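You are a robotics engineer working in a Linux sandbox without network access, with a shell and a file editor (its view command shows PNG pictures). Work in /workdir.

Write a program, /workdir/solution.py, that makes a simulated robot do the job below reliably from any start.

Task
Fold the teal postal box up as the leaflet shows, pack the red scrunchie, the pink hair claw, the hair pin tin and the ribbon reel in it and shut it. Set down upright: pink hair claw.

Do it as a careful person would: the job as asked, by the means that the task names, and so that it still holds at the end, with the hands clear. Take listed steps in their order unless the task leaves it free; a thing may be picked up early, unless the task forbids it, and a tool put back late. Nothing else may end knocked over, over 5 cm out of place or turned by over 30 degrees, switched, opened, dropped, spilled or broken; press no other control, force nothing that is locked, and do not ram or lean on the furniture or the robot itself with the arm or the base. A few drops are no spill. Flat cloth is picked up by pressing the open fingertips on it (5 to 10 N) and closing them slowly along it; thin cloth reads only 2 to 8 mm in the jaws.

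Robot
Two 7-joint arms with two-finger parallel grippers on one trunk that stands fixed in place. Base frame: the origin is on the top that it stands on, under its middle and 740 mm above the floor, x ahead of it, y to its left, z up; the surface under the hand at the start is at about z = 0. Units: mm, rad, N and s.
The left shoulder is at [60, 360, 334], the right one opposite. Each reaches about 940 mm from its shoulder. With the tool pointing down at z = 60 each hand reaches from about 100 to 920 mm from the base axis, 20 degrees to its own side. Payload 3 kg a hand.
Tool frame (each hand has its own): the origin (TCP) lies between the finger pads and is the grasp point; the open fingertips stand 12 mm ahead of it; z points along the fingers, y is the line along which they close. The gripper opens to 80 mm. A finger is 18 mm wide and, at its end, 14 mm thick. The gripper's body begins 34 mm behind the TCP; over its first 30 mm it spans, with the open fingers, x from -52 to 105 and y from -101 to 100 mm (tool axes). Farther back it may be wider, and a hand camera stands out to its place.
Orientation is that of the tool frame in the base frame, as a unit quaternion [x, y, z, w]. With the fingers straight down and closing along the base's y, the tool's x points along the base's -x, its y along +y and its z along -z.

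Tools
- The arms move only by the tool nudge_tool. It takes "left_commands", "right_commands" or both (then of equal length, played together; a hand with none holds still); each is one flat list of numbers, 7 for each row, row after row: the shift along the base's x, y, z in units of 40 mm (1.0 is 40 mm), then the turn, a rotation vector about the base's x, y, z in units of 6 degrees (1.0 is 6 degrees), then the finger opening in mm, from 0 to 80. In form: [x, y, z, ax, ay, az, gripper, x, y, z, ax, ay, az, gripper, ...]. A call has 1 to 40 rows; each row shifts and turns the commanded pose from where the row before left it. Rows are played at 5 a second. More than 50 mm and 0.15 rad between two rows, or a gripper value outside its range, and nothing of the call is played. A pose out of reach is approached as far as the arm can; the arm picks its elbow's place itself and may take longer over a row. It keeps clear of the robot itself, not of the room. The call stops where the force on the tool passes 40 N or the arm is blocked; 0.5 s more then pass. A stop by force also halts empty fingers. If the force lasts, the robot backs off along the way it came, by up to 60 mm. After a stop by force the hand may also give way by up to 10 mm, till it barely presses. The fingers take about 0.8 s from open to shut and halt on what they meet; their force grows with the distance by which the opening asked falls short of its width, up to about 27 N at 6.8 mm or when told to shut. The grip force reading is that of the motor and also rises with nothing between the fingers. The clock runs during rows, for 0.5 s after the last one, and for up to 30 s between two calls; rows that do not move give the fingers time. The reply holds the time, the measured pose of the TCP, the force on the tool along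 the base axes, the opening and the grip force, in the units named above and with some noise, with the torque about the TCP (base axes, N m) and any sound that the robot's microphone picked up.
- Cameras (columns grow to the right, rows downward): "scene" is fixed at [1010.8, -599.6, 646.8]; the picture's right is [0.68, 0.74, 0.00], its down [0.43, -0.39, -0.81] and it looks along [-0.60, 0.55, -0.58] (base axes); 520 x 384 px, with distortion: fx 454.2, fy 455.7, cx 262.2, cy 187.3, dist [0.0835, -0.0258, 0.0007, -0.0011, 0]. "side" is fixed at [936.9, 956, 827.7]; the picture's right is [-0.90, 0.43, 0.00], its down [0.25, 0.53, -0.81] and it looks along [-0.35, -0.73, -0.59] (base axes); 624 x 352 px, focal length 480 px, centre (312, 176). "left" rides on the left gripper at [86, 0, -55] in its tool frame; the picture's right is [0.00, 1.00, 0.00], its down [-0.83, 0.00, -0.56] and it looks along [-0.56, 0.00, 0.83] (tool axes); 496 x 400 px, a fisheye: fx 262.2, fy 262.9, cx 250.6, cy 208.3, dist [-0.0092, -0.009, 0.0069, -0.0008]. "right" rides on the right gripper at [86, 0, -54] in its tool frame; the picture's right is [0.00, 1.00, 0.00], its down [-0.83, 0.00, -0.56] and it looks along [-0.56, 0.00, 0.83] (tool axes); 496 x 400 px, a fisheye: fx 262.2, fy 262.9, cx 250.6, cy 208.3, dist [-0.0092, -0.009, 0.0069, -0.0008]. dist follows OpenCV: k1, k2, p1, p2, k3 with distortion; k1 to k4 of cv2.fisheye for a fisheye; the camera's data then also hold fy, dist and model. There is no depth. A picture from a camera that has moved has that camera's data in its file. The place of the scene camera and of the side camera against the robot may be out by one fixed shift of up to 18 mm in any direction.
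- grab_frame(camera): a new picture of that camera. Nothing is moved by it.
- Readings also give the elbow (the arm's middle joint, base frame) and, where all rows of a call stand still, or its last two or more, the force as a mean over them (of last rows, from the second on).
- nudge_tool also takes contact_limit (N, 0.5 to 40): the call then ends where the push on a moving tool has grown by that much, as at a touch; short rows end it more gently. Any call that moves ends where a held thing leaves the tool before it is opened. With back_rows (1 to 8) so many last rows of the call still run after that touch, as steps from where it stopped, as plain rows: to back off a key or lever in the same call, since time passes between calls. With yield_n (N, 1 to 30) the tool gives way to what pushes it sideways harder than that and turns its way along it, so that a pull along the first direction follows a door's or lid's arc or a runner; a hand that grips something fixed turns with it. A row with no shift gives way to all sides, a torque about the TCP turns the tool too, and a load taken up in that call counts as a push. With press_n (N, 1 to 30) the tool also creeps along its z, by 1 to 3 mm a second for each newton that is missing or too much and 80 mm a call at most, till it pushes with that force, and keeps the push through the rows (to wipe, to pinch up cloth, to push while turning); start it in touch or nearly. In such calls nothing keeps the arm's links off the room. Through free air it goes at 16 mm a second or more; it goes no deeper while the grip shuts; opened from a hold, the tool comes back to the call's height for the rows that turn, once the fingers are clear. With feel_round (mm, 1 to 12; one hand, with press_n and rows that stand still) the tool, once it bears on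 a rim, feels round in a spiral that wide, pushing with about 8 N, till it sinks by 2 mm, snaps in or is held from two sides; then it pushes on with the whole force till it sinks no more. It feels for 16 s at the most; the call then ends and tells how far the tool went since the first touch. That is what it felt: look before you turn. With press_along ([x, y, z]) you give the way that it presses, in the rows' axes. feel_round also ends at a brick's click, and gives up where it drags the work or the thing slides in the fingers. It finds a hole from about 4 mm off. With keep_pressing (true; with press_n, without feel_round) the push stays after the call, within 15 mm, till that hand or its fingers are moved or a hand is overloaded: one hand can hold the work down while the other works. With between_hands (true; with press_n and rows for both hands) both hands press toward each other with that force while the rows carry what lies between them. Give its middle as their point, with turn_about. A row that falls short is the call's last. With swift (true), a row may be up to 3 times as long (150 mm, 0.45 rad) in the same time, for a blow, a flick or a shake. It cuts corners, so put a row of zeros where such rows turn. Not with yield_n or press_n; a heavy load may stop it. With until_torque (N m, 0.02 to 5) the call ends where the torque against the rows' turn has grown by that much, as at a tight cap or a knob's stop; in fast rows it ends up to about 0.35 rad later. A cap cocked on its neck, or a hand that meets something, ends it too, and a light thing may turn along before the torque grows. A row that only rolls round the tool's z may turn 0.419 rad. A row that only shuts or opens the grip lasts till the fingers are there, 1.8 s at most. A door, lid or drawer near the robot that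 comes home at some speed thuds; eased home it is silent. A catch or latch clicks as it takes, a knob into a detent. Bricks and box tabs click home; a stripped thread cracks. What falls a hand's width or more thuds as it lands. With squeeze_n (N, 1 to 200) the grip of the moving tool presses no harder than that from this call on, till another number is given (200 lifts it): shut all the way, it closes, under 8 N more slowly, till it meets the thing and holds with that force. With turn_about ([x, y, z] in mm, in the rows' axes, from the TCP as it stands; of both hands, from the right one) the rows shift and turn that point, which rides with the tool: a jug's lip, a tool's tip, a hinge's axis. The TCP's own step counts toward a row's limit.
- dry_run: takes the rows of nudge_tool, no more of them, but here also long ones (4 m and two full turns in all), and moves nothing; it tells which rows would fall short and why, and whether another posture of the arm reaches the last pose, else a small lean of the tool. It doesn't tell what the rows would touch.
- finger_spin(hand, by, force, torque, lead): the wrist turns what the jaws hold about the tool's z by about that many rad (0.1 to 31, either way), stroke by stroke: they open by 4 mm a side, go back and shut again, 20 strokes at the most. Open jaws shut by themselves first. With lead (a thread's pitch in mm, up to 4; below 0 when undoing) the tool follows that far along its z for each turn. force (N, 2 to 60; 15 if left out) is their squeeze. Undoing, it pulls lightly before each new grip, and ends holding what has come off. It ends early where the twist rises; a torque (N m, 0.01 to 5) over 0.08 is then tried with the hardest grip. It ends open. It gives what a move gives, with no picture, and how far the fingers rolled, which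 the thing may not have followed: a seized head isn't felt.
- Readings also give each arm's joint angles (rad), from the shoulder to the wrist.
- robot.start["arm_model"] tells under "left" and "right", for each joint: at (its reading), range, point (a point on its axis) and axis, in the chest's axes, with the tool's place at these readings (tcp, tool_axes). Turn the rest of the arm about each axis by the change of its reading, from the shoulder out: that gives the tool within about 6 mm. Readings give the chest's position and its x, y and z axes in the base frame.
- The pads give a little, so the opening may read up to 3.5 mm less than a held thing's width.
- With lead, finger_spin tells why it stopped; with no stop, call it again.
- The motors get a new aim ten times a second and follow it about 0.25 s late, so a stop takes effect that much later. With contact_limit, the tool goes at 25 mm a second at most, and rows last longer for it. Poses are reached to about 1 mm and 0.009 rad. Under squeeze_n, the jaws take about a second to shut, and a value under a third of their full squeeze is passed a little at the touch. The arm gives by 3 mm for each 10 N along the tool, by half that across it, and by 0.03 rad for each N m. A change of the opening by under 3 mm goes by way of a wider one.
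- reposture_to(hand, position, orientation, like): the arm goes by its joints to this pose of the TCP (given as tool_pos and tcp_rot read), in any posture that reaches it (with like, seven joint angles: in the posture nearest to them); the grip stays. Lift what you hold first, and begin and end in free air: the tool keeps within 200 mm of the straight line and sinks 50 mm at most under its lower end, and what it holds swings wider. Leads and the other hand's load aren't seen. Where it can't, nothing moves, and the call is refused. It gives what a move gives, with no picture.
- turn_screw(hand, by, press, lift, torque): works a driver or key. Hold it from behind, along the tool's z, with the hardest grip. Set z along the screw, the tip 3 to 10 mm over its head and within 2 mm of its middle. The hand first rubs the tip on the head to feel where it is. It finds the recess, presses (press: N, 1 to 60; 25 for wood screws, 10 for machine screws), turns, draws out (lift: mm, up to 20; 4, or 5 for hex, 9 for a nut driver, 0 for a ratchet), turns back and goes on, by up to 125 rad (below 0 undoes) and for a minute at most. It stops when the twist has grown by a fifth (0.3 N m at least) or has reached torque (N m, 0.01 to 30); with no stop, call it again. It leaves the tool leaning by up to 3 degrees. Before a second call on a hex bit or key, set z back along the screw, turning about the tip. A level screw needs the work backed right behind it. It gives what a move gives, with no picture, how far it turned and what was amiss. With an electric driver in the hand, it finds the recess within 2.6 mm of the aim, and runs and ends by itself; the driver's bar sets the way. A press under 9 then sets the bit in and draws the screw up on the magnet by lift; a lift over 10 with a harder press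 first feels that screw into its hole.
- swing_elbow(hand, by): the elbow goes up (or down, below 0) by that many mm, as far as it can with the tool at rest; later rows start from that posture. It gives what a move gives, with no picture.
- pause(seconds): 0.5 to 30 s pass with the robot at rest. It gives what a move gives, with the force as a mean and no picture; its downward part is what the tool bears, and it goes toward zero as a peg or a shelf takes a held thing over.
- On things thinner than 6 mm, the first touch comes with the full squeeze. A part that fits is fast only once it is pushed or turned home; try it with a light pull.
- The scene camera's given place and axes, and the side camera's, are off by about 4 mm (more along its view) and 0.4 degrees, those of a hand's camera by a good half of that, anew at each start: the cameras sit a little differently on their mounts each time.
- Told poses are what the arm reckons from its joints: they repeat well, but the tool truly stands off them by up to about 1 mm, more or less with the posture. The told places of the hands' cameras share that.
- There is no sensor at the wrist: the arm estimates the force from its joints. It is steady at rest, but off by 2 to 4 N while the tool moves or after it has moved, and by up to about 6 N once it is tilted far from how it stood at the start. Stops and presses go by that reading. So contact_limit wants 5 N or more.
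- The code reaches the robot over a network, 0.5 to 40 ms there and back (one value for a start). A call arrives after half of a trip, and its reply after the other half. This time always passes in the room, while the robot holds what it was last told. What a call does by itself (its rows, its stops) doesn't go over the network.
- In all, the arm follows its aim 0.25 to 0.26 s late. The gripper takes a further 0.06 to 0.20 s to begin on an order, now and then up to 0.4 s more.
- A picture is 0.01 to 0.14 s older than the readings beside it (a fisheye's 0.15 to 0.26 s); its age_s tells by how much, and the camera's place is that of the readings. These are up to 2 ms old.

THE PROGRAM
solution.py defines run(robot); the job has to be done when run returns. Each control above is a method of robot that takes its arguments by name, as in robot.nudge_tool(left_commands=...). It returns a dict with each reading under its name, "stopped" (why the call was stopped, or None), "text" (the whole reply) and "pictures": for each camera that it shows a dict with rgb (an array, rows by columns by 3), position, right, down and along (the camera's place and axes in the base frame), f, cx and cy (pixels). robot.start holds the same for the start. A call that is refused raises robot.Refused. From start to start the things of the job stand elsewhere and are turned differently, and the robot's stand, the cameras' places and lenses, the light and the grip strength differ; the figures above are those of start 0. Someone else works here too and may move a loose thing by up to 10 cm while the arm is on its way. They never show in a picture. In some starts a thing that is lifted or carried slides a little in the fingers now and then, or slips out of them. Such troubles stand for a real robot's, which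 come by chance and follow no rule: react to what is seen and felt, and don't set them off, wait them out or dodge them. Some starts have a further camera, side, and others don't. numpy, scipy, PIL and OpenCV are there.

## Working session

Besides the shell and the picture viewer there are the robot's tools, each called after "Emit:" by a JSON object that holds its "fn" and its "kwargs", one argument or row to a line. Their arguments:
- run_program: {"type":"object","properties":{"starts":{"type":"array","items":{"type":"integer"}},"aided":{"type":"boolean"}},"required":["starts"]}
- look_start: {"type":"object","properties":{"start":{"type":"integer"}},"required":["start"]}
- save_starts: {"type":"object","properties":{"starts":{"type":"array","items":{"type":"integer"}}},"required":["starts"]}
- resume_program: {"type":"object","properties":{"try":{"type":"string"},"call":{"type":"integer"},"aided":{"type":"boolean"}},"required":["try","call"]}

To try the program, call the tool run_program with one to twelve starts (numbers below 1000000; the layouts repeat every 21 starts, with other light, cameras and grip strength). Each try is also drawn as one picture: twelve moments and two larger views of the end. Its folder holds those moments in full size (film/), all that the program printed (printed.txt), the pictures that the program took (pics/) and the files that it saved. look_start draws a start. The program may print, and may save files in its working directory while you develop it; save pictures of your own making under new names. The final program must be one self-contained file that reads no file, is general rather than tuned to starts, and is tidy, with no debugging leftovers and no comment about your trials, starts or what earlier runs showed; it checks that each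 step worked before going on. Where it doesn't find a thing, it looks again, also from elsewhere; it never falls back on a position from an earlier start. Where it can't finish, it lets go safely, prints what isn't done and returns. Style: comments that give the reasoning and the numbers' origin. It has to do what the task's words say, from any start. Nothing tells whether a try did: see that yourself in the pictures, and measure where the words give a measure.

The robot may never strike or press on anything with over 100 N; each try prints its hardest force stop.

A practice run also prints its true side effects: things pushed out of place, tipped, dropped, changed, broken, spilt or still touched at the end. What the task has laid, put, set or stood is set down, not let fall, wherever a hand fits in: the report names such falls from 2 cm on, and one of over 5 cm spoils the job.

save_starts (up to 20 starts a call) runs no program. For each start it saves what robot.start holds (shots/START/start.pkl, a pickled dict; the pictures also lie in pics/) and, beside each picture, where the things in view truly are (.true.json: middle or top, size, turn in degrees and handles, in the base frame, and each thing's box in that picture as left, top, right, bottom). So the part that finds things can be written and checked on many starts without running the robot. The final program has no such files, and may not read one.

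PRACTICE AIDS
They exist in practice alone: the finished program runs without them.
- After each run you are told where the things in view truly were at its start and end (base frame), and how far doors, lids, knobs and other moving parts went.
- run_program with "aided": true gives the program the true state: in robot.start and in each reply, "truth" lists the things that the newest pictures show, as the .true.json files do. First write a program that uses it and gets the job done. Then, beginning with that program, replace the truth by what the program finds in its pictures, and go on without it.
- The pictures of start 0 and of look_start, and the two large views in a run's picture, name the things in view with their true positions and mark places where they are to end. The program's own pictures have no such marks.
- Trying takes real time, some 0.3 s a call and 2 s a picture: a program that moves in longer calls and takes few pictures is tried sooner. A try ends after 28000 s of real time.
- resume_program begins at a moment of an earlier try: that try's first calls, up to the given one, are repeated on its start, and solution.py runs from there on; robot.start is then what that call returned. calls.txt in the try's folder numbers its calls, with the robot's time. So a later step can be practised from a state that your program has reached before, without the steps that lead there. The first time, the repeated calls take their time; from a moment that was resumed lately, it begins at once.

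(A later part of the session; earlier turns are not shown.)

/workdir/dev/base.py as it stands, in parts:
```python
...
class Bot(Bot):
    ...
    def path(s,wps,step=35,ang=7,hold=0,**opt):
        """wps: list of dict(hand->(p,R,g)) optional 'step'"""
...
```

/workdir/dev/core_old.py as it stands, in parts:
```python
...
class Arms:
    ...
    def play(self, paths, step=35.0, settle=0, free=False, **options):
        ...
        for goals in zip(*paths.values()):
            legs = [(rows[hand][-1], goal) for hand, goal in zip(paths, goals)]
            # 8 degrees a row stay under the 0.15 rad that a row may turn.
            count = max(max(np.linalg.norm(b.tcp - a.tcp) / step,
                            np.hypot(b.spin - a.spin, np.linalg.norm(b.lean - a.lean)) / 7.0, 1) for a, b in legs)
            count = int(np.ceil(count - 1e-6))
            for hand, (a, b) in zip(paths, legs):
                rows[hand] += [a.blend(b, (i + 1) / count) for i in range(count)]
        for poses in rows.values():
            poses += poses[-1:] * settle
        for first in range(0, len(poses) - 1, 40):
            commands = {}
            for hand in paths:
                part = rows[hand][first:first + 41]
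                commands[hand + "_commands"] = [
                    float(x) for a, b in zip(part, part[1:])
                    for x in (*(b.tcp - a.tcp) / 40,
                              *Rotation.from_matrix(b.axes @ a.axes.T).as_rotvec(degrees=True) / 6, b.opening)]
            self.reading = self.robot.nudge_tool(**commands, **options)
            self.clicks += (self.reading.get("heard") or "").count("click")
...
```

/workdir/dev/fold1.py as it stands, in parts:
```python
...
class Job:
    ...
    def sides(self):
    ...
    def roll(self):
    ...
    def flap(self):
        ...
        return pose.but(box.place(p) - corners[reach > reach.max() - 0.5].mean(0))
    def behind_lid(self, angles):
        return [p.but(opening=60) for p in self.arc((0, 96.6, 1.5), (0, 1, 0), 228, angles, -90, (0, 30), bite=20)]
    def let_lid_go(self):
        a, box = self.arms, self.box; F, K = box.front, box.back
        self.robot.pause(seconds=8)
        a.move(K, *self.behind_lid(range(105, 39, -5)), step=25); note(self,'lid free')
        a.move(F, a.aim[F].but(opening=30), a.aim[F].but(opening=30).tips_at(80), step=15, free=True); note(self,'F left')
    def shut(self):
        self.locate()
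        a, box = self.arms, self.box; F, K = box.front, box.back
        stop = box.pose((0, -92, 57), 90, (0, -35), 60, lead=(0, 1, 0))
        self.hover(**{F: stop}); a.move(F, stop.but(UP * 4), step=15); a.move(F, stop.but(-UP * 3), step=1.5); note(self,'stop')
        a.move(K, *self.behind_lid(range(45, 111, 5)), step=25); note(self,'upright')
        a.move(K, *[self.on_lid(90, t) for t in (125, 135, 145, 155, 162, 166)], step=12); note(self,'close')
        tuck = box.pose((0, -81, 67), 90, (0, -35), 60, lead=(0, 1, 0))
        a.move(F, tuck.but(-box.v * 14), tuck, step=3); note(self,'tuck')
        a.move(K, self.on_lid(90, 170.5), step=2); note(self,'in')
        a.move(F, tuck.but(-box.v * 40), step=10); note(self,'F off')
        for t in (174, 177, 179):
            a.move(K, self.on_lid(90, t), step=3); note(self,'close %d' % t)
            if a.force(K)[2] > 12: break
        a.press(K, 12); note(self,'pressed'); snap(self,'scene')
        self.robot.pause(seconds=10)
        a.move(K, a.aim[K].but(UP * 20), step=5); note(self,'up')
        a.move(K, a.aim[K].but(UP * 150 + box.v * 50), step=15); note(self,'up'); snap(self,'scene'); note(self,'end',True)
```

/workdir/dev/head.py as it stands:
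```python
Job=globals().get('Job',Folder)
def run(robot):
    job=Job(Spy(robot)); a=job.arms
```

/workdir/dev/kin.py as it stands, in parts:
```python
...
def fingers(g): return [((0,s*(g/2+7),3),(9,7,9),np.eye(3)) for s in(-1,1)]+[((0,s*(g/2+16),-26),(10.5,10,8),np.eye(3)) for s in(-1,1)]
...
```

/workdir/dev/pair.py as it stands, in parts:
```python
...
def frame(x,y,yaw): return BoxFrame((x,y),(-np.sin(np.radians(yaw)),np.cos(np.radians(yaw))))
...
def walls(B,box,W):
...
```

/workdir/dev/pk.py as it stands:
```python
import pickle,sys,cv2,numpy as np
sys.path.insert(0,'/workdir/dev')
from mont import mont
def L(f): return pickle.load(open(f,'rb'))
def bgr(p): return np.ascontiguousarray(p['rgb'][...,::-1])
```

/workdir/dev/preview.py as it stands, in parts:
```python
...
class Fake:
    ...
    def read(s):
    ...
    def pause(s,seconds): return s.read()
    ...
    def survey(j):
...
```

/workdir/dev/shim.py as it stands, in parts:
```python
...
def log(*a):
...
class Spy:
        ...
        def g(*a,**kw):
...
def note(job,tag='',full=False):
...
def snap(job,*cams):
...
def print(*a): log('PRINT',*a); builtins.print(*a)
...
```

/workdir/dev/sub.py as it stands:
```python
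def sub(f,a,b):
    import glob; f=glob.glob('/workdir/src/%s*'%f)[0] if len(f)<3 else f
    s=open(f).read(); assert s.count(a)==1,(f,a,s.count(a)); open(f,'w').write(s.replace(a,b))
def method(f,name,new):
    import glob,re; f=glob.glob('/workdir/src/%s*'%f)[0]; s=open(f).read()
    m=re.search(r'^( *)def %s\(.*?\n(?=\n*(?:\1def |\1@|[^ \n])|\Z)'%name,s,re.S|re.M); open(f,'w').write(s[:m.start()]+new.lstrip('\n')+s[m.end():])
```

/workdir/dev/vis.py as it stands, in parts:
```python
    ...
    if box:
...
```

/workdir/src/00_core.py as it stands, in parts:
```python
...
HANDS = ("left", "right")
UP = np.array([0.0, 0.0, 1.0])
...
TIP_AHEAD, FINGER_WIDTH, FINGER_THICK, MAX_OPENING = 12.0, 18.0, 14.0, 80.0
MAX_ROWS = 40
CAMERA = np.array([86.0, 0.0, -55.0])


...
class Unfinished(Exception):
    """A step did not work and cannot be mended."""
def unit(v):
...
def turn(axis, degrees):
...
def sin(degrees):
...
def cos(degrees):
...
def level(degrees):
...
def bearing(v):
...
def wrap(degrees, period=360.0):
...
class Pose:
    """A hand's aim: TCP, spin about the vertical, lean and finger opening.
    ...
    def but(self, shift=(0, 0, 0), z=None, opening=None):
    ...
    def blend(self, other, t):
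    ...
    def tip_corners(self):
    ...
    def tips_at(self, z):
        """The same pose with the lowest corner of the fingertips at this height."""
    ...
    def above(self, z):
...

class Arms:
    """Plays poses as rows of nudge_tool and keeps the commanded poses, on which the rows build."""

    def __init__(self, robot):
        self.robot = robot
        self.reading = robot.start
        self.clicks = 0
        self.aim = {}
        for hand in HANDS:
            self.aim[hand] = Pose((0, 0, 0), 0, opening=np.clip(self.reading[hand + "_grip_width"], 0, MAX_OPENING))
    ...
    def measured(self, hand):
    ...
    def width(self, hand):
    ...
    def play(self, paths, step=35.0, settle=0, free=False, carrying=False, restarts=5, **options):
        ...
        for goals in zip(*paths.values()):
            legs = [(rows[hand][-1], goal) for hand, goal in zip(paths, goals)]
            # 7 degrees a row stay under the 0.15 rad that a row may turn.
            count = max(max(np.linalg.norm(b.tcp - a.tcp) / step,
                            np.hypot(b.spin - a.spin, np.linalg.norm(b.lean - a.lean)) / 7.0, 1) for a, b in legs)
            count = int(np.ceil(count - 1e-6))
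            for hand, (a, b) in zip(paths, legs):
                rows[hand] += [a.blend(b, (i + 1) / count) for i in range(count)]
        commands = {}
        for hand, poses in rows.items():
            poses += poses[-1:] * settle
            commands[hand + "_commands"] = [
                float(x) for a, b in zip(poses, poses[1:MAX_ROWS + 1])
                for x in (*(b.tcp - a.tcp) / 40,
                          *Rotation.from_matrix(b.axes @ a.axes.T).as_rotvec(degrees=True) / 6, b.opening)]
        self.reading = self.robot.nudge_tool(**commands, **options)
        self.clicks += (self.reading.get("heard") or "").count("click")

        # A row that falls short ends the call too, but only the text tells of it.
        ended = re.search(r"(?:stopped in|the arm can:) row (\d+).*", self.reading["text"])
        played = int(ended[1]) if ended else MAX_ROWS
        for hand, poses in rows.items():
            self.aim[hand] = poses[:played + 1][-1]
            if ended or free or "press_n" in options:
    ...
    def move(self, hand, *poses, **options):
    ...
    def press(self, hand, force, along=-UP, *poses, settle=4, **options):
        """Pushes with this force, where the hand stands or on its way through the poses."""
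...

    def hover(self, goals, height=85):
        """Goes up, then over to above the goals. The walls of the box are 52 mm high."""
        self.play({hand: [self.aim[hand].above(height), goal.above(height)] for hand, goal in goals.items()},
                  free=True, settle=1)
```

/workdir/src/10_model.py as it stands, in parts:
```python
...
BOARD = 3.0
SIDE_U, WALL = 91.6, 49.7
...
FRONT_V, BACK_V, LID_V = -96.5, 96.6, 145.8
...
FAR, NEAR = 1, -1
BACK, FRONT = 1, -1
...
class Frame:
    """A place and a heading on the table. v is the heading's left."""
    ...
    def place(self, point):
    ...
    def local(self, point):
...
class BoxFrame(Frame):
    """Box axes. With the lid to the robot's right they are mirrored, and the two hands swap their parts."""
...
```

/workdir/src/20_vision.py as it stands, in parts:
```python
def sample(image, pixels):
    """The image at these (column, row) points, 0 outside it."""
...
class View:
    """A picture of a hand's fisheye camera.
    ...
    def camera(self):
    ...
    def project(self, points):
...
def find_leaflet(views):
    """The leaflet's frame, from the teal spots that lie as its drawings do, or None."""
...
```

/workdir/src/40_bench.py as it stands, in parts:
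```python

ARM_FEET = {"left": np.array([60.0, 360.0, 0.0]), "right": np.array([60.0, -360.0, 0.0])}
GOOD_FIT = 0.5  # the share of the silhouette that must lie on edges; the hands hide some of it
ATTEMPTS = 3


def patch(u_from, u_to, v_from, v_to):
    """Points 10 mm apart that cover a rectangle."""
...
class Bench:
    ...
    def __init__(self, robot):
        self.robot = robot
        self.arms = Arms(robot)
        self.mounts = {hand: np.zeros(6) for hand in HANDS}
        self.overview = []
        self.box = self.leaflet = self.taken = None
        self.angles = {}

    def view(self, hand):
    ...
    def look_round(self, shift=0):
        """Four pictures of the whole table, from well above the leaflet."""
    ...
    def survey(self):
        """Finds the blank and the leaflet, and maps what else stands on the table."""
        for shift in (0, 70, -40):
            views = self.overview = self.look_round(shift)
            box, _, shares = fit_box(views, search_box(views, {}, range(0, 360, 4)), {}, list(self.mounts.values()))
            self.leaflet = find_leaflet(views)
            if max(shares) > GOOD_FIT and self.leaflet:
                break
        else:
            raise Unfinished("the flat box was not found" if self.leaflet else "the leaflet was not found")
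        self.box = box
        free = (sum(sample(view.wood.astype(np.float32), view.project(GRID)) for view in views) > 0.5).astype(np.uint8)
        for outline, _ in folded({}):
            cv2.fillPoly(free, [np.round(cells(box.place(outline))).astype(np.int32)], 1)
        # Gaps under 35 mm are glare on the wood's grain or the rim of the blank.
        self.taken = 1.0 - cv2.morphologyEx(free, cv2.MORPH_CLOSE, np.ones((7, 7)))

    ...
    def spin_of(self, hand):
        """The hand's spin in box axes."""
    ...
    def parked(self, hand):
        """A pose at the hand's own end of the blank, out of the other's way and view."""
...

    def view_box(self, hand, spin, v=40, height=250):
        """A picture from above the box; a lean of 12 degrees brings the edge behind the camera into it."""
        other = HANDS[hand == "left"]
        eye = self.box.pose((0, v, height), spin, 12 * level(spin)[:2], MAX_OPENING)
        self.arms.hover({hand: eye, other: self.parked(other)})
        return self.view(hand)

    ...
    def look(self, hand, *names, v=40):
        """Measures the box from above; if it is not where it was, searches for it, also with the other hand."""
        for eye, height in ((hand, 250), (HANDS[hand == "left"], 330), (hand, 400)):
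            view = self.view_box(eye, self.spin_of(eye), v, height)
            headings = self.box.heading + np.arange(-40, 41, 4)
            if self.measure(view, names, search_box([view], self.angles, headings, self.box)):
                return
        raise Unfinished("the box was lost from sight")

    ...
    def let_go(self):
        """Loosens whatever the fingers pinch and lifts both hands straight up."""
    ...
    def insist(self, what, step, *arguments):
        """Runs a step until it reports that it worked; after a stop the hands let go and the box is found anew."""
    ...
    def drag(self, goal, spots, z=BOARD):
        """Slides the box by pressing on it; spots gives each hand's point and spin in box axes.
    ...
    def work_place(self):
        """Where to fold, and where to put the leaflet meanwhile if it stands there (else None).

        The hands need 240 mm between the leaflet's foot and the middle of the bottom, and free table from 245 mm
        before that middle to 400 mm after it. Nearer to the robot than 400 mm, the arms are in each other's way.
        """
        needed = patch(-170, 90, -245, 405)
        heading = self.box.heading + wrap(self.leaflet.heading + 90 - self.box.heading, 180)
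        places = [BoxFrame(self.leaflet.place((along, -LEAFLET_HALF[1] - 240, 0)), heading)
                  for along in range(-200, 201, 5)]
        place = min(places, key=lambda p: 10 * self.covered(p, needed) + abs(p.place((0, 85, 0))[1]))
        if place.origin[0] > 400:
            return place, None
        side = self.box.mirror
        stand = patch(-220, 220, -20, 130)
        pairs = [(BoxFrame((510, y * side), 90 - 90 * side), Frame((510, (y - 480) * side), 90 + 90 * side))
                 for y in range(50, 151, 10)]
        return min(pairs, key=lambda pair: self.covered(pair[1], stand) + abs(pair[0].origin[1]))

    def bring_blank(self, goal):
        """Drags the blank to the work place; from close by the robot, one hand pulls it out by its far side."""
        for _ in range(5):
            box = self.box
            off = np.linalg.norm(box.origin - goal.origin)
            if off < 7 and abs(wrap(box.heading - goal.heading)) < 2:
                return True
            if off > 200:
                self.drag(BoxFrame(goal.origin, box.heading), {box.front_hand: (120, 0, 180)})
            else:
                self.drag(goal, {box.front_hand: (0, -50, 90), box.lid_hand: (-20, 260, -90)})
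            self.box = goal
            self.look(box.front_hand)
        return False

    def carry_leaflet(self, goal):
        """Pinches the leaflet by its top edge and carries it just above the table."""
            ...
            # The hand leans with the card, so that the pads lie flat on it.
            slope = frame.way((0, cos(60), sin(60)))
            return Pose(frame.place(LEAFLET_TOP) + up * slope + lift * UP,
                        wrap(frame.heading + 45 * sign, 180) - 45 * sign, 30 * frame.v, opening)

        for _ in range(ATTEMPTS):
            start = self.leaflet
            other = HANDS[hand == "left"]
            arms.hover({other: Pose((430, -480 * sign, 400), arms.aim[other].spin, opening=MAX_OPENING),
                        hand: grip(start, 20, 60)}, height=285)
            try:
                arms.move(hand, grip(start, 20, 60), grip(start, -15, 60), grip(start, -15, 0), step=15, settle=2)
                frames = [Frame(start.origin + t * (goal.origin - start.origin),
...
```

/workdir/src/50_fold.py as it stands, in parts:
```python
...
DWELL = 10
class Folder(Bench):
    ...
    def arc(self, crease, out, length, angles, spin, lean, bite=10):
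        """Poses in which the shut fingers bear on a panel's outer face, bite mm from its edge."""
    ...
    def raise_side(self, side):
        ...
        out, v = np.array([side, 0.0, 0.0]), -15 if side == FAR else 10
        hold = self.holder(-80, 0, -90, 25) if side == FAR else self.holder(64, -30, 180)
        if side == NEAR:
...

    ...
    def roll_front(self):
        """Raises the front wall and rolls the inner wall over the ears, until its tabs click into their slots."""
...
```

View /workdir/tmp/a.png

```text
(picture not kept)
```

```bash
cd /workdir && cat > src/30_goods.py <<'E'


SCRUNCHIE, CLAW, TIN, REEL = "red scrunchie", "pink hair claw", "hair pin tin", "ribbon reel"
# For each good: the height over the table of the part that is looked for (its middle, or the top of tin and reel),
# and its width between the fingers.
GOODS = {REEL: (25, 46), TIN: (23, 46), SCRUNCHIE: (15, 60), CLAW: (20, 24)}
FINE = 1.5


def ring(inner, outer):
    """A stencil of the points between two radii, in cells of FINE mm."""
    steps = FINE * np.arange(-int(outer / FINE), int(outer / FINE) + 1)
    radius = np.hypot(steps, steps[:, None])
    return ((radius >= inner) & (radius <= outer)).astype(np.uint8)


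def mean_over(image, stencil):
    return cv2.filter2D(image.astype(np.float32), -1, stencil / stencil.sum())


def likeness(name, rgb):
    """For a picture redrawn as from straight above: how well the good fits each point (about 1 where it lies),
    and which points may belong to it."""
    red, green, blue = np.log(rgb + 10)
    if name == REEL:
        # A white flange, 46 mm across, round a dark 13 mm hole.
        white = rgb.min(0) + 10
        return 1.6 * (1 - cv2.dilate(rgb.max(0) + 10, ring(0, 3)) / cv2.erode(white, ring(11, 18))), None
    if name == TIN:
        # An olive label, 40 mm across: green against red and blue together, though not against red alone.
        olive = np.clip(green - (red + blue) / 2, 0, 0.12) * (np.abs(red - green + 0.03) < 0.14)
        return 12 * (mean_over(olive, ring(0, 19.5)) - mean_over(olive, ring(20.5, 25))), None
    scarlet = (red - green > 0.8) & (blue > green)
    if name == SCRUNCHIE:
        return 1.3 * (mean_over(scarlet, ring(0, 30)) - mean_over(scarlet, ring(36, 44))), scarlet
    # The scrunchie's gloss and its blurred rim are pink too.
    gloss = cv2.dilate((mean_over(scarlet, ring(0, 12)) > 0.45).astype(np.uint8), ring(0, 8))
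    pink = (red - green > 0.25) & (blue - green > 0.07) & (red > blue) & (gloss == 0)
    return 2 * (mean_over(pink, ring(0, 24)) - mean_over(pink, ring(36, 44))), pink


def find_good(view, name, near, within):
    """The good's frame, if it shows within that distance of a point. The claw's heading is that of its hinge."""
    steps = np.arange(-within - 45, within + 45, FINE)
    ground = np.stack(np.meshgrid(near[0] + steps, near[1] + steps, [GOODS[name][0]]), -1)[:, :, 0]
    pixels = view.project(ground)
    score, mask = likeness(name, np.array([sample(view.rgb[..., i], pixels) for i in range(3)]))
    score[np.hypot(steps, steps[:, None]) > within] = 0
    if score.max() < 0.45:
        return None
    apart = np.linalg.norm(ground - ground.reshape(-1, 3)[score.argmax()], axis=-1)
    if mask is None:
        return Frame(ground[(apart < 8) & (score > 0.7 * score.max())].mean(0), 0)
    shape = cv2.moments(cv2.convexHull(ground[mask & (apart < 42)][:, :2].astype(np.float32)))
    return Frame((shape["m10"] / shape["m00"], shape["m01"] / shape["m00"]),
                 bearing((shape["mu20"] - shape["mu02"], 2 * shape["mu11"])) / 2)
E
cat > dev/gt.py <<'E'
exec(open('/workdir/dev/vis.py').read())
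_l=likeness; last=[0]
def likeness(n,rgb): r=_l(n,rgb); last[0]=r[0]; return r
S={}
for r in sorted(sum((glob.glob('/workdir/runs/%s*'%a) for a in sys.argv[1:]),[])):
    F=sorted(glob.glob(r+'/s0*.pkl'))
    for i,f in enumerate(F):
        p,T,m=L(f)[:3]; T=L(F[-1])[1]; v=View(p,L([x for x in F if x[-9:]==f[-9:]][-1])[2])
        for n in GOODS:
            c=np.array(T[n]['centre']); px=v.project(c); ins=(px>25).all() and px[0]<470 and px[1]<280
            W=200; g=find_good(v,n,c,W); st=np.arange(-W-45,W+45,FINE); R=np.hypot(st,st[:,None]); sc=last[0]
            e=(g.origin-c)[:2] if g else [99,99]
            S.setdefault((n,'far' if i<4 else 'tray' if i==4 else 'near'),[]).append((ins,sc[R<12].max(),sc[R>45].max(),np.hypot(*e),wrap(g.heading-T[n].get('yaw',0),180) if g and n==CLAW else 0,f[14:]))
for k,v in sorted(S.items()):
    A=np.array([x[:5] for x in v],float); I=A[A[:,0]>0]
    print(k,'true',np.sort(I[:,1])[[0,1,2,len(I)//2]],'false',np.sort(A[:,2])[-3:],'err',np.sort(I[:,3])[[len(I)//2,-2,-1]],np.sort(abs(I[:,4]))[[len(I)//2,-2,-1]] if k[0]==CLAW else '')
E
time python3 dev/gt.py 072_start1 073
```

```text
('hair pin tin', 'far') true [0.04 0.09 0.39 0.68] false [0.34 0.35 0.37] err [  3.   140.01 140.01] 
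('hair pin tin', 'near') true [0.32 0.41 0.53 0.86] false [0.33 0.37 0.44] err [  2.34 140.01 140.01] 
('hair pin tin', 'tray') true [0.57 0.61 0.7  0.99] false [0.29 0.32 0.38] err [2.17 3.11 3.22] 
('pink hair claw', 'far') true [0.25 0.31 0.79 0.98] false [0.13 0.14 0.26] err [  3.54 140.01 140.01] [ 3.71 11.7  17.58]
('pink hair claw', 'near') true [1.08 1.08 1.09 1.21] false [0.01 0.02 0.02] err [2.81 5.16 5.67] [ 3.77 12.9  13.94]
('pink hair claw', 'tray') true [1.03 1.05 1.07 1.13] false [0.   0.   0.02] err [2.6  3.41 3.62] [ 2.06  9.05 11.91]
('red scrunchie', 'far') true [0.65 0.68 0.69 0.72] false [0.03 0.05 0.1 ] err [2.76 7.84 8.78] 
('red scrunchie', 'near') true [0.93 0.96 0.97 1.07] false [0.03 0.07 0.08] err [2.12 5.78 6.35] 
('red scrunchie', 'tray') true [0.92 0.93 0.94 0.96] false [0.   0.01 0.03] err [2.26 3.4  3.91] 
('ribbon reel', 'far') true [0.42 0.46 0.54 0.83] false [0.01 0.06 0.22] err [  2.49   6.92 140.01] 
('ribbon reel', 'near') true [1.08 1.11 1.12 1.18] false [0. 0. 0.] err [2.24 5.49 5.69] 
('ribbon reel', 'tray') true [0.97 0.99 1.08 1.19] false [0.   0.   0.02] err [1.92 3.81 4.37] 
real	0m13.817s
user	0m12.897s
sys	0m0.665s
```

```bash
cd /workdir && python3 - <<'E'
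import sys; sys.path.insert(0,'dev')
from sub import *
sub('30','''        # An olive label, 40 mm across: green against red and blue together, though not against red alone.
        olive = np.clip(green - (red + blue) / 2, 0, 0.12) * (np.abs(red - green + 0.03) < 0.14)
        return 12 * (mean_over(olive, ring(0, 19.5)) - mean_over(olive, ring(20.5, 25))), None
''','''        # A dull olive label, 40 mm across; nearly all round it, what lies beyond is brighter in some colour.
        def around(radius):
            return np.array([np.roll(colour, np.round(radius / FINE * level(angle)[:2]).astype(int), (1, 2))
                             for angle in range(0, 360, 20)])

        olive = (2 * green > red + blue) & (np.abs(red - green + 0.03) < 0.2)
        return 3 * np.sort((around(24) - around(17)).max(1), 0)[3] * mean_over(olive, ring(0, 18)), None
''')
sub('30',"red, green, blue = np.log(rgb + 10)","red, green, blue = colour = np.log(rgb + 10)")
E
cat >> dev/gt.py <<'E'
print([(x[5][:-13],round(x[3],1),round(x[4])) for k in('near','tray') for x in S[CLAW,k] if 's014' in x[5] or k=='tray'])
E
sed -i 's/round(x\[3\],1)/round(float(x[3]),1)/' dev/gt.py; time python3 dev/gt.py 072_start1 073
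```

```text
('hair pin tin', 'far') true [0.55 0.57 0.71 1.06] false [0.21 0.21 0.31] err [3.02 6.6  8.72] 
('hair pin tin', 'near') true [0.8  0.8  0.81 1.54] false [0.28 0.39 0.45] err [2.2  3.8  4.22] 
('hair pin tin', 'tray') true [0.97 0.99 1.28 1.49] false [0.17 0.18 0.25] err [2.17 3.09 3.25] 
('pink hair claw', 'far') true [0.25 0.31 0.79 0.98] false [0.13 0.14 0.26] err [  3.54 140.01 140.01] [ 3.71 11.7  17.58]
('pink hair claw', 'near') true [1.08 1.08 1.09 1.21] false [0.01 0.02 0.02] err [2.81 5.16 5.67] [ 3.77 12.9  13.94]
('pink hair claw', 'tray') true [1.03 1.05 1.07 1.13] false [0.   0.   0.02] err [2.6  3.41 3.62] [ 2.06  9.05 11.91]
('red scrunchie', 'far') true [0.65 0.68 0.69 0.72] false [0.03 0.05 0.1 ] err [2.76 7.84 8.78] 
('red scrunchie', 'near') true [0.93 0.96 0.97 1.07] false [0.03 0.07 0.08] err [2.12 5.78 6.35] 
('red scrunchie', 'tray') true [0.92 0.93 0.94 0.96] false [0.   0.01 0.03] err [2.26 3.4  3.91] 
('ribbon reel', 'far') true [0.42 0.46 0.54 0.83] false [0.01 0.06 0.22] err [  2.49   6.92 140.01] 
('ribbon reel', 'near') true [1.08 1.11 1.12 1.18] false [0. 0. 0.] err [2.24 5.49 5.69] 
('ribbon reel', 'tray') true [0.97 0.99 1.08 1.19] false [0.   0.   0.02] err [1.92 3.81 4.37] 
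[('072_start1/s', 2.4, 3), ('073_start12/s', 2.0, 3), ('073_start19/s', 3.5, 2), ('073_start3/s', 2.2, 3), ('073_start5/s', 3.1, 1), ('073_start8/s', 2.8, 3), ('073_start9/s', 1.6, 2), ('072_start1/s', 2.9, 0), ('073_start12/s', 2.5, 1), ('073_start16/s', 1.9, 12), ('073_start19/s', 1.0, -2), ('073_start23/s', 0.9, 9), ('073_start3/s', 2.7, 0), ('073_start5/s', 3.4, 0), ('073_start7/s', 2.1, 8), ('073_start8/s', 2.6, 3), ('073_start9/s', 3.6, 2)]
real	0m15.124s
user	0m14.559s
sys	0m0.639s
```

```bash
cd /workdir && python3 - <<'E'
import sys; sys.path.insert(0,'dev')
from sub import *
sub('30','score.max() < 0.45','score.max() < 0.55')
open('src/30_goods.py','a').write('''

def find_goods(views):
    """Rough places of all goods, or None. Red things lie on the floor too, so the scrunchie counts only with two
    of the others near it; one that is not seen will be looked for from there."""
    best = {}
    for view in views:
        scrunchie = find_good(view, SCRUNCHIE, view.camera()[0], 520)
        if scrunchie:
            seen = {name: find_good(view, name, scrunchie.origin, 200) for name in GOODS}
            best = max(best, {name: frame for name, frame in seen.items() if frame}, key=len)
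    return {name: best.get(name, best[SCRUNCHIE]) for name in GOODS} if len(best) > 2 else None
''')
sub('00','''class Arms:
''','''def as_rows(poses):
    """The commands that lead through these poses: shifts in units of 40 mm, turns in units of 6 degrees."""
    return [float(x) for a, b in zip(poses, poses[1:])
            for x in (*(b.tcp - a.tcp) / 40, *Rotation.from_matrix(b.axes @ a.axes.T).as_rotvec(degrees=True) / 6,
                      b.opening)]


def easy_spin(hand, point):
    """The spin at which the wrist's last joint is in the middle of its range, 164 degrees either way."""
    return bearing(point - ARM_FEET[hand]) + (45 if hand == "right" else -45)


class Arms:
''')
sub('00','''        commands = {}
        for hand, poses in rows.items():
            poses += poses[-1:] * settle
            commands[hand + "_commands"] = [
                float(x) for a, b in zip(poses, poses[1:MAX_ROWS + 1])
                for x in (*(b.tcp - a.tcp) / 40,
                          *Rotation.from_matrix(b.axes @ a.axes.T).as_rotvec(degrees=True) / 6, b.opening)]
''','''        for poses in rows.values():
            poses += poses[-1:] * settle
        commands = {hand + "_commands": as_rows(poses[:MAX_ROWS + 1]) for hand, poses in rows.items()}
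''')
sub('00','''    def hover(self''','''    def reaches(self, hand, pose):
        """Whether the hand can come down on this pose from above."""
        way = [self.aim[hand].blend(pose.above(70), t) for t in np.linspace(0, 1, 5)] + [pose]
        return "every row is in reach" in self.robot.dry_run(**{hand + "_commands": as_rows(way)})["text"]

    def hover(self''')
sub('00','MAX_ROWS = 40\n','MAX_ROWS = 40\nARM_FEET = {"left": np.array([60.0, 360.0, 0.0]), "right": np.array([60.0, -360.0, 0.0])}\n')
sub('40','ARM_FEET = {"left": np.array([60.0, 360.0, 0.0]), "right": np.array([60.0, -360.0, 0.0])}\n','')
sub('40','ATTEMPTS = 3\n','ATTEMPTS = 3\nNEAREST_WORK = 400  # nearer to the robot, the two arms are in each other\'s way\nOVER_LID = 245\n')
sub('40','''        self.overview = []
        self.box = self.leaflet = self.taken = None
''','''        self.box = self.leaflet = self.goods = self.taken = None
''')
sub('40','views = self.overview = self.look_round(shift)','views = self.look_round(shift)')
sub('40','''            self.leaflet = find_leaflet(views)
            if max(shares) > GOOD_FIT and self.leaflet:
                break
        else:
            raise Unfinished("the flat box was not found" if self.leaflet else "the leaflet was not found")
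''','''            self.leaflet, self.goods = find_leaflet(views), self.goods or find_goods(views)
            found = {"the flat box": max(shares) > GOOD_FIT, "the leaflet": self.leaflet, "the goods": self.goods}
            if all(found.values()):
                break
        else:
            raise Unfinished("not found: " + ", ".join(what for what in found if not found[what]))
''')
sub('40','self.arms.hover({hand: eye, other: self.parked(other)})','''self.arms.hover({hand: eye, other: self.parked(other)}, OVER_LID if "back" in self.angles else 85)''')
sub('40','''        for eye, height in ((hand, 250)''','''        if self.box.origin[0] < NEAREST_WORK and not self.angles:
            return self.survey()
        for eye, height in ((hand, 250)''')
sub('40',"if place.origin[0] > 400:","if place.origin[0] > NEAREST_WORK:")
sub('40'," Nearer to the robot than 400 mm, the arms are in each other's way.","")
sub('40','''                self.drag(BoxFrame(goal.origin, box.heading), {box.front_hand: (120, 0, 180)})
            else:
                self.drag(goal, {box.front_hand: (0, -50, 90), box.lid_hand: (-20, 260, -90)})
            self.box = goal
            self.look(box.front_hand)
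''','''                self.arms.hover({box.lid_hand: self.aside(box.lid_hand)})
                self.drag(BoxFrame(goal.origin, box.heading), {box.front_hand: (120, 0, 180)})
                self.survey()
            else:
                self.drag(goal, {box.front_hand: (0, -50, 90), box.lid_hand: (-20, 260, -90)})
                self.box = goal
                self.look(box.front_hand)
''')
sub('40','''    def view_box(''','''    def aside(self, hand):
        """A pose high on the hand's own side, which leaves the middle of the table to the other."""
        return Pose((430, 4 / 3 * ARM_FEET[hand][1], 400), self.arms.aim[hand].spin, opening=MAX_OPENING)

    def view_box(''')
sub('40','''{other: Pose((430, -480 * sign, 400), arms.aim[other].spin, opening=MAX_OPENING),
                        hand: grip(start, 20, 60)}''','{other: self.aside(other), hand: grip(start, 20, 60)}')
sub('50','self.holder(64, -30, 180)','self.holder(56, -30, 180, 10)')
open('src/50_fold.py','a').write('''
    def behind_lid(self, angles):
        """Poses in which the open fingers push on the lid's outside, while it and the back wall turn as one."""
        return [pose.but(opening=60) for pose in
                self.arc((0, BACK_V, BOARD / 2), (0, 1, 0), 228, angles, -90, (0, 30), bite=20)]

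    def push_lid_up(self):
        arms, hand = self.arms, self.box.lid_hand
        start = self.behind_lid([20])[0].but(self.box.v * 25)
        arms.hover({hand: start.but(self.box.v * 20)}, height=OVER_LID)
        arms.move(hand, start, *self.behind_lid(range(20, 111, 5)), step=25)

    def raise_back(self):
        """Lifts the lid by its flap until it stays off the table, then pushes it and the back wall upright."""
        arms, box = self.arms, self.box
        hand, holder = box.lid_hand, box.front_hand

        def on_flap(angle, opening):
            tips = (0, BACK_V, BOARD / 2) + turn((1, 0, 0), angle) @ (20, 229.5 + min(angle / 10, 1), 18)
            pose = box.pose((0, 0, 0), -180, (0, -8 - 0.65 * angle), opening)
            return pose.but(box.place(tips) - pose.tip_corners().mean(0))

        grip = box.pose((-30, -93.1, 28), 180, opening=40)
        arms.hover({holder: grip, hand: self.parked(hand)}, height=OVER_LID if "back" in self.angles else 70)
        arms.move(holder, grip, grip.but(opening=0), settle=1, step=15)
        if self.angles.get("back", 0) < 25:
            arms.hover({hand: on_flap(0, 40)}, height=60)
            arms.move(hand, on_flap(0, 40), on_flap(0, 0), step=15, settle=1)
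            self.angles.update(back=20, lid=5)
            arms.move(hand, *[on_flap(angle, 0) for angle in np.linspace(0, 68, 15)[1:]], step=15)
            self.robot.pause(seconds=DWELL)
            loose = on_flap(23, 50)
            arms.move(hand, *[on_flap(angle, 0) for angle in range(63, 22, -5)], loose,
                      loose.but(-50 * loose.axes[:, 2]), step=25, free=True)
        self.push_lid_up()
        self.robot.pause(seconds=DWELL)
        # The lid is let sink back again: upright it would be in the way of the hand that packs.
        arms.move(hand, *self.behind_lid(range(105, 34, -5)), self.parked(hand), step=25, free=True)
        loose = arms.aim[holder].but(opening=30)
        arms.move(holder, loose, loose.tips_at(80), step=15, free=True)
        self.angles.update(back=40, lid=15)
        self.look(holder, "back")
        return self.angles["back"] > 25

    def on_lid(self, angle):
        """The open fingers on the lid when it points this way (180 is shut), with the back wall upright."""
        along, normal = np.array([0, cos(angle), sin(angle)]), np.array([0, sin(angle), -cos(angle)])
        # Toward the end they slide back, to leave room for the hand that tucks the flap.
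        reach, lean = np.interp(angle, (125, 160), (158, 136)), np.interp(angle, (120, 180), (30, 18))
        point = (0, BACK_V, LID_V - BACK_V + BOARD / 2) + reach * along + normal * BOARD / 2
        return self.box.pose(point, -90, (0, lean), 60, lead=-normal)

    def shut(self):
        arms, box = self.arms, self.box
        hand, other = box.lid_hand, box.front_hand

        def at_front(v, z):
            return box.pose((0, v, z), 90, (0, -35), 60, lead=(0, 1, 0))

        # The front hand first keeps the box from sliding, then tucks the flap in behind the front wall.
        arms.hover({hand: self.parked(hand)}, height=OVER_LID)
        arms.hover({other: at_front(-92, 61)})
        arms.move(other, at_front(-92, 61), step=15)
        arms.move(other, at_front(-92, 54), step=1.5)
        self.push_lid_up()
        arms.move(hand, *[self.on_lid(angle) for angle in (125, 135, 145, 155, 162, 166)], step=12)
        arms.move(other, at_front(-95, 67), at_front(-81, 67), step=3)
        arms.move(hand, self.on_lid(170.5), step=2)
        arms.move(other, at_front(-121, 67), step=10)
        arms.move(hand, self.on_lid(174), step=3)
        arms.press(hand, 12, settle=8)
        down = arms.measured(hand).height() < WALL + 2 * BOARD
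        self.robot.pause(seconds=DWELL)
        arms.move(hand, arms.aim[hand].but(UP * 20), step=5, free=True)
        self.angles.update(back=90, lid=90)
        return down
''')
open('src/60_pack.py','w').write('''

# With the tips this high, 6.5 mm over a good's foot on the tray, the palm stays clear of the walls of the box.
GRIP_HEIGHT = 10.5
CARRY_HEIGHT = 70
CORNERS = {REEL: (-1, 1), TIN: (1, 1), SCRUNCHIE: (1, -1), CLAW: (-1, -1)}


class Packer(Folder):
    """Takes the goods from the tray to the box."""

    def choose_packer(self):
        """An arm works best about 400 mm from its foot; under 300 its elbow swings out behind the table."""
        middle = np.mean([good.origin for good in self.goods.values()], 0)
        self.packer = min(HANDS, key=lambda hand: abs(np.linalg.norm(middle - ARM_FEET[hand]) - 400))
        self.vacated = []

    def eye_on(self, point, spin, height):
        """A pose whose camera is nearly over the point, as far as the arms' feet leave room for it."""
        tcp = point + 35 * level(spin)
        for hand, foot in ARM_FEET.items():
            tcp = foot + unit(tcp - foot) * max(np.linalg.norm(tcp - foot), 320 if hand == self.packer else 260)
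        return Pose(tcp + UP * height, spin, opening=MAX_OPENING)

    def locate(self, name, spin, height):
        """Looks for a good where it was last, then from higher up and from other sides."""
        last = self.goods[name].origin
        easy = easy_spin(self.packer, last)
        for spin, height, within in ((spin, height, 150), (easy, 260, 250), (easy + 90, 330, 350), (easy - 90, 330, 350)):
            self.arms.hover({self.packer: self.eye_on(last, spin, height)}, height=height - TIP_AHEAD)
            good = find_good(self.view(self.packer), name, last, within)
            if good:
                self.goods[name] = good
                return np.linalg.norm(good.origin - last)
        raise Unfinished(f"the {name} was not found")

    def choose_grip(self, name):
        """The grip that is in reach and keeps the fingers farthest from the other goods. Close to an arm's foot
        the hand has to lean away from it, which it does about the line along which it closes."""
        good, opening = self.goods[name], min(GOODS[name][1] + 18, MAX_OPENING)
        easy = easy_spin(self.packer, good.origin)
        away = min((good.origin - foot for foot in ARM_FEET.values()), key=np.linalg.norm)
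        others = np.array([frame.origin for frame in self.goods.values() if frame is not good] + self.vacated)

        def merit(spin):
            fingers = good.origin + np.outer((-1, 1), level(spin + 90)) * (opening + FINGER_THICK) / 2
            return min(np.linalg.norm(fingers - others[:, None], axis=2).min(), 65) - abs(spin - easy) / 10

        spins = good.heading + np.arange(-360, 361, 180) if name == CLAW else easy + np.arange(-90, 91, 15)
        for lean in (0, 20, 28):
            for spin in sorted(spins[np.abs(spins - easy) < 150], key=merit, reverse=True):
                pose = Pose(good.origin, spin, np.copysign(lean, away @ level(spin)) * level(spin), opening)
                if self.arms.reaches(self.packer, pose.tips_at(GRIP_HEIGHT)):
                    return pose.tips_at(GRIP_HEIGHT)
        raise Unfinished(f"the {name} is out of reach")

    def carry(self, name, grip, goal, height):
        """Grips a good, carries it with the tips at this height and sets it down. Returns whether it arrived."""
        arms, hand = self.arms, self.packer
        arms.move(hand, grip.above(45), grip.above(45), free=True)
        arms.move(hand, grip, step=12, settle=1)
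        try:
            held = 30 if name == SCRUNCHIE else 0
            grip, goal = grip.but(opening=held), goal.but(opening=held)
            arms.move(hand, grip, settle=3)
            arms.move(hand, grip.but(UP * 8), grip.above(height), goal.above(height), goal.above(height), goal.but(UP * 14),
                      step=25, carrying=True)
            if arms.width(hand) < 10:
                return False
            try:
                arms.move(hand, goal, step=3, contact_limit=7)
            except Halted:
                pass  # It has slid in the fingers and stands sooner.
            loose = arms.aim[hand].but(opening=max(arms.width(hand), GOODS[name][1]) + 9)
            arms.move(hand, loose, loose, loose.but(UP * 15), loose.above(CARRY_HEIGHT), free=True)
            return True
        finally:
            self.goods[name] = Frame(arms.aim[hand].tcp, arms.aim[hand].spin)

    def inside(self, name):
        """Whether a good lies clear of the strip along the walls into which the wings and the flap come down."""
        return np.abs(self.box.local(self.goods[name].origin)).max() < 78 - max(GOODS[name][1], 46) / 2

    def pack(self, name):
        hand, box = self.packer, self.box
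        for _ in range(8):
            try:
                self.locate(name, easy_spin(hand, self.goods[name].origin), 150)
                if self.locate(name, self.choose_grip(name).spin, 100) > 10:
                    continue
                grip, start = self.choose_grip(name), self.goods[name].origin
                if grip.lean.any():
                    # A leaning hand does not fit into the box: the good first goes where it can be taken upright.
                    free = self.vacated[0] if self.vacated else start + 80 * unit([*grip.lean, 0])
                    self.carry(name, grip, grip.but(free - start), 48)
                    continue
                u, v = CORNERS[name]
                # With the hand across the corner, the fingers open between the neighbours and the walls.
                goal = box.pose((36 * u, 36 * v, GRIP_HEIGHT - 1.5), 45 * u * v)
                easy = easy_spin(hand, goal.tcp)
                if self.carry(name, grip, Pose(goal.tcp, easy + wrap(goal.spin - easy, 180)), CARRY_HEIGHT):
                    self.vacated.append(start)
                    self.locate(name, self.arms.aim[hand].spin, 100)
                    if self.inside(name):
                        return True
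            except Halted as reason:
                print(f"packing the {name}: {reason}")
                self.let_go()
        raise Unfinished(f"the {name} could not be packed")
''')
E
sed -i "s/globals().get('Job',Folder)/globals().get('Job',Packer)/" dev/head.py
cat >> dev/shim.py <<'E'
_loc=Packer.locate
def _l(self,name,*a):
    r=_loc(self,name,*a); t=self.robot.T.get(name); g=self.goods[name]
    log('#%d t%.0f'%(self.robot.n,self.arms.reading['t']),name,g.origin[:2],'moved %.0f'%r,*(('err',g.origin[:2]-t['centre'][:2],'z',t['centre'][2],'tilt',t.get('tilt'),'%.0f'%wrap(g.heading-t['yaw'],180) if name==CLAW else '') if t else ())); return r
Packer.locate=_l
E
cat > tmp/body <<'E'
    job.survey(); place,stand=job.work_place(); log('place',place.origin,place.heading)
    if stand: job.carry_leaflet(stand)
    job.insist('move',job.bring_blank,place); job.insist('cal',job.calibrate)
    for s in(FAR,NEAR): job.insist('side',job.raise_side,s)
    for e in(FRONT,BACK): job.insist('ears',job.fold_ears,e)
    if not job.roll_front(): return
    for s in(NEAR,FAR): job.insist('wing',job.fold_wing,s)
    job.insist('flap',job.fold_flap); note(job,'flap',True)
    job.insist('back',job.raise_back); note(job,'back',True)
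    job.choose_packer(); job.view_box(job.packer,job.spin_of(job.packer))
    for n in GOODS: job.pack(n)
    job.look(job.packer,'back'); log(job.shut()); snap(job,'scene'); note(job,'end',True)
E
sh dev/mk < tmp/body
```

```text
(no output)
```

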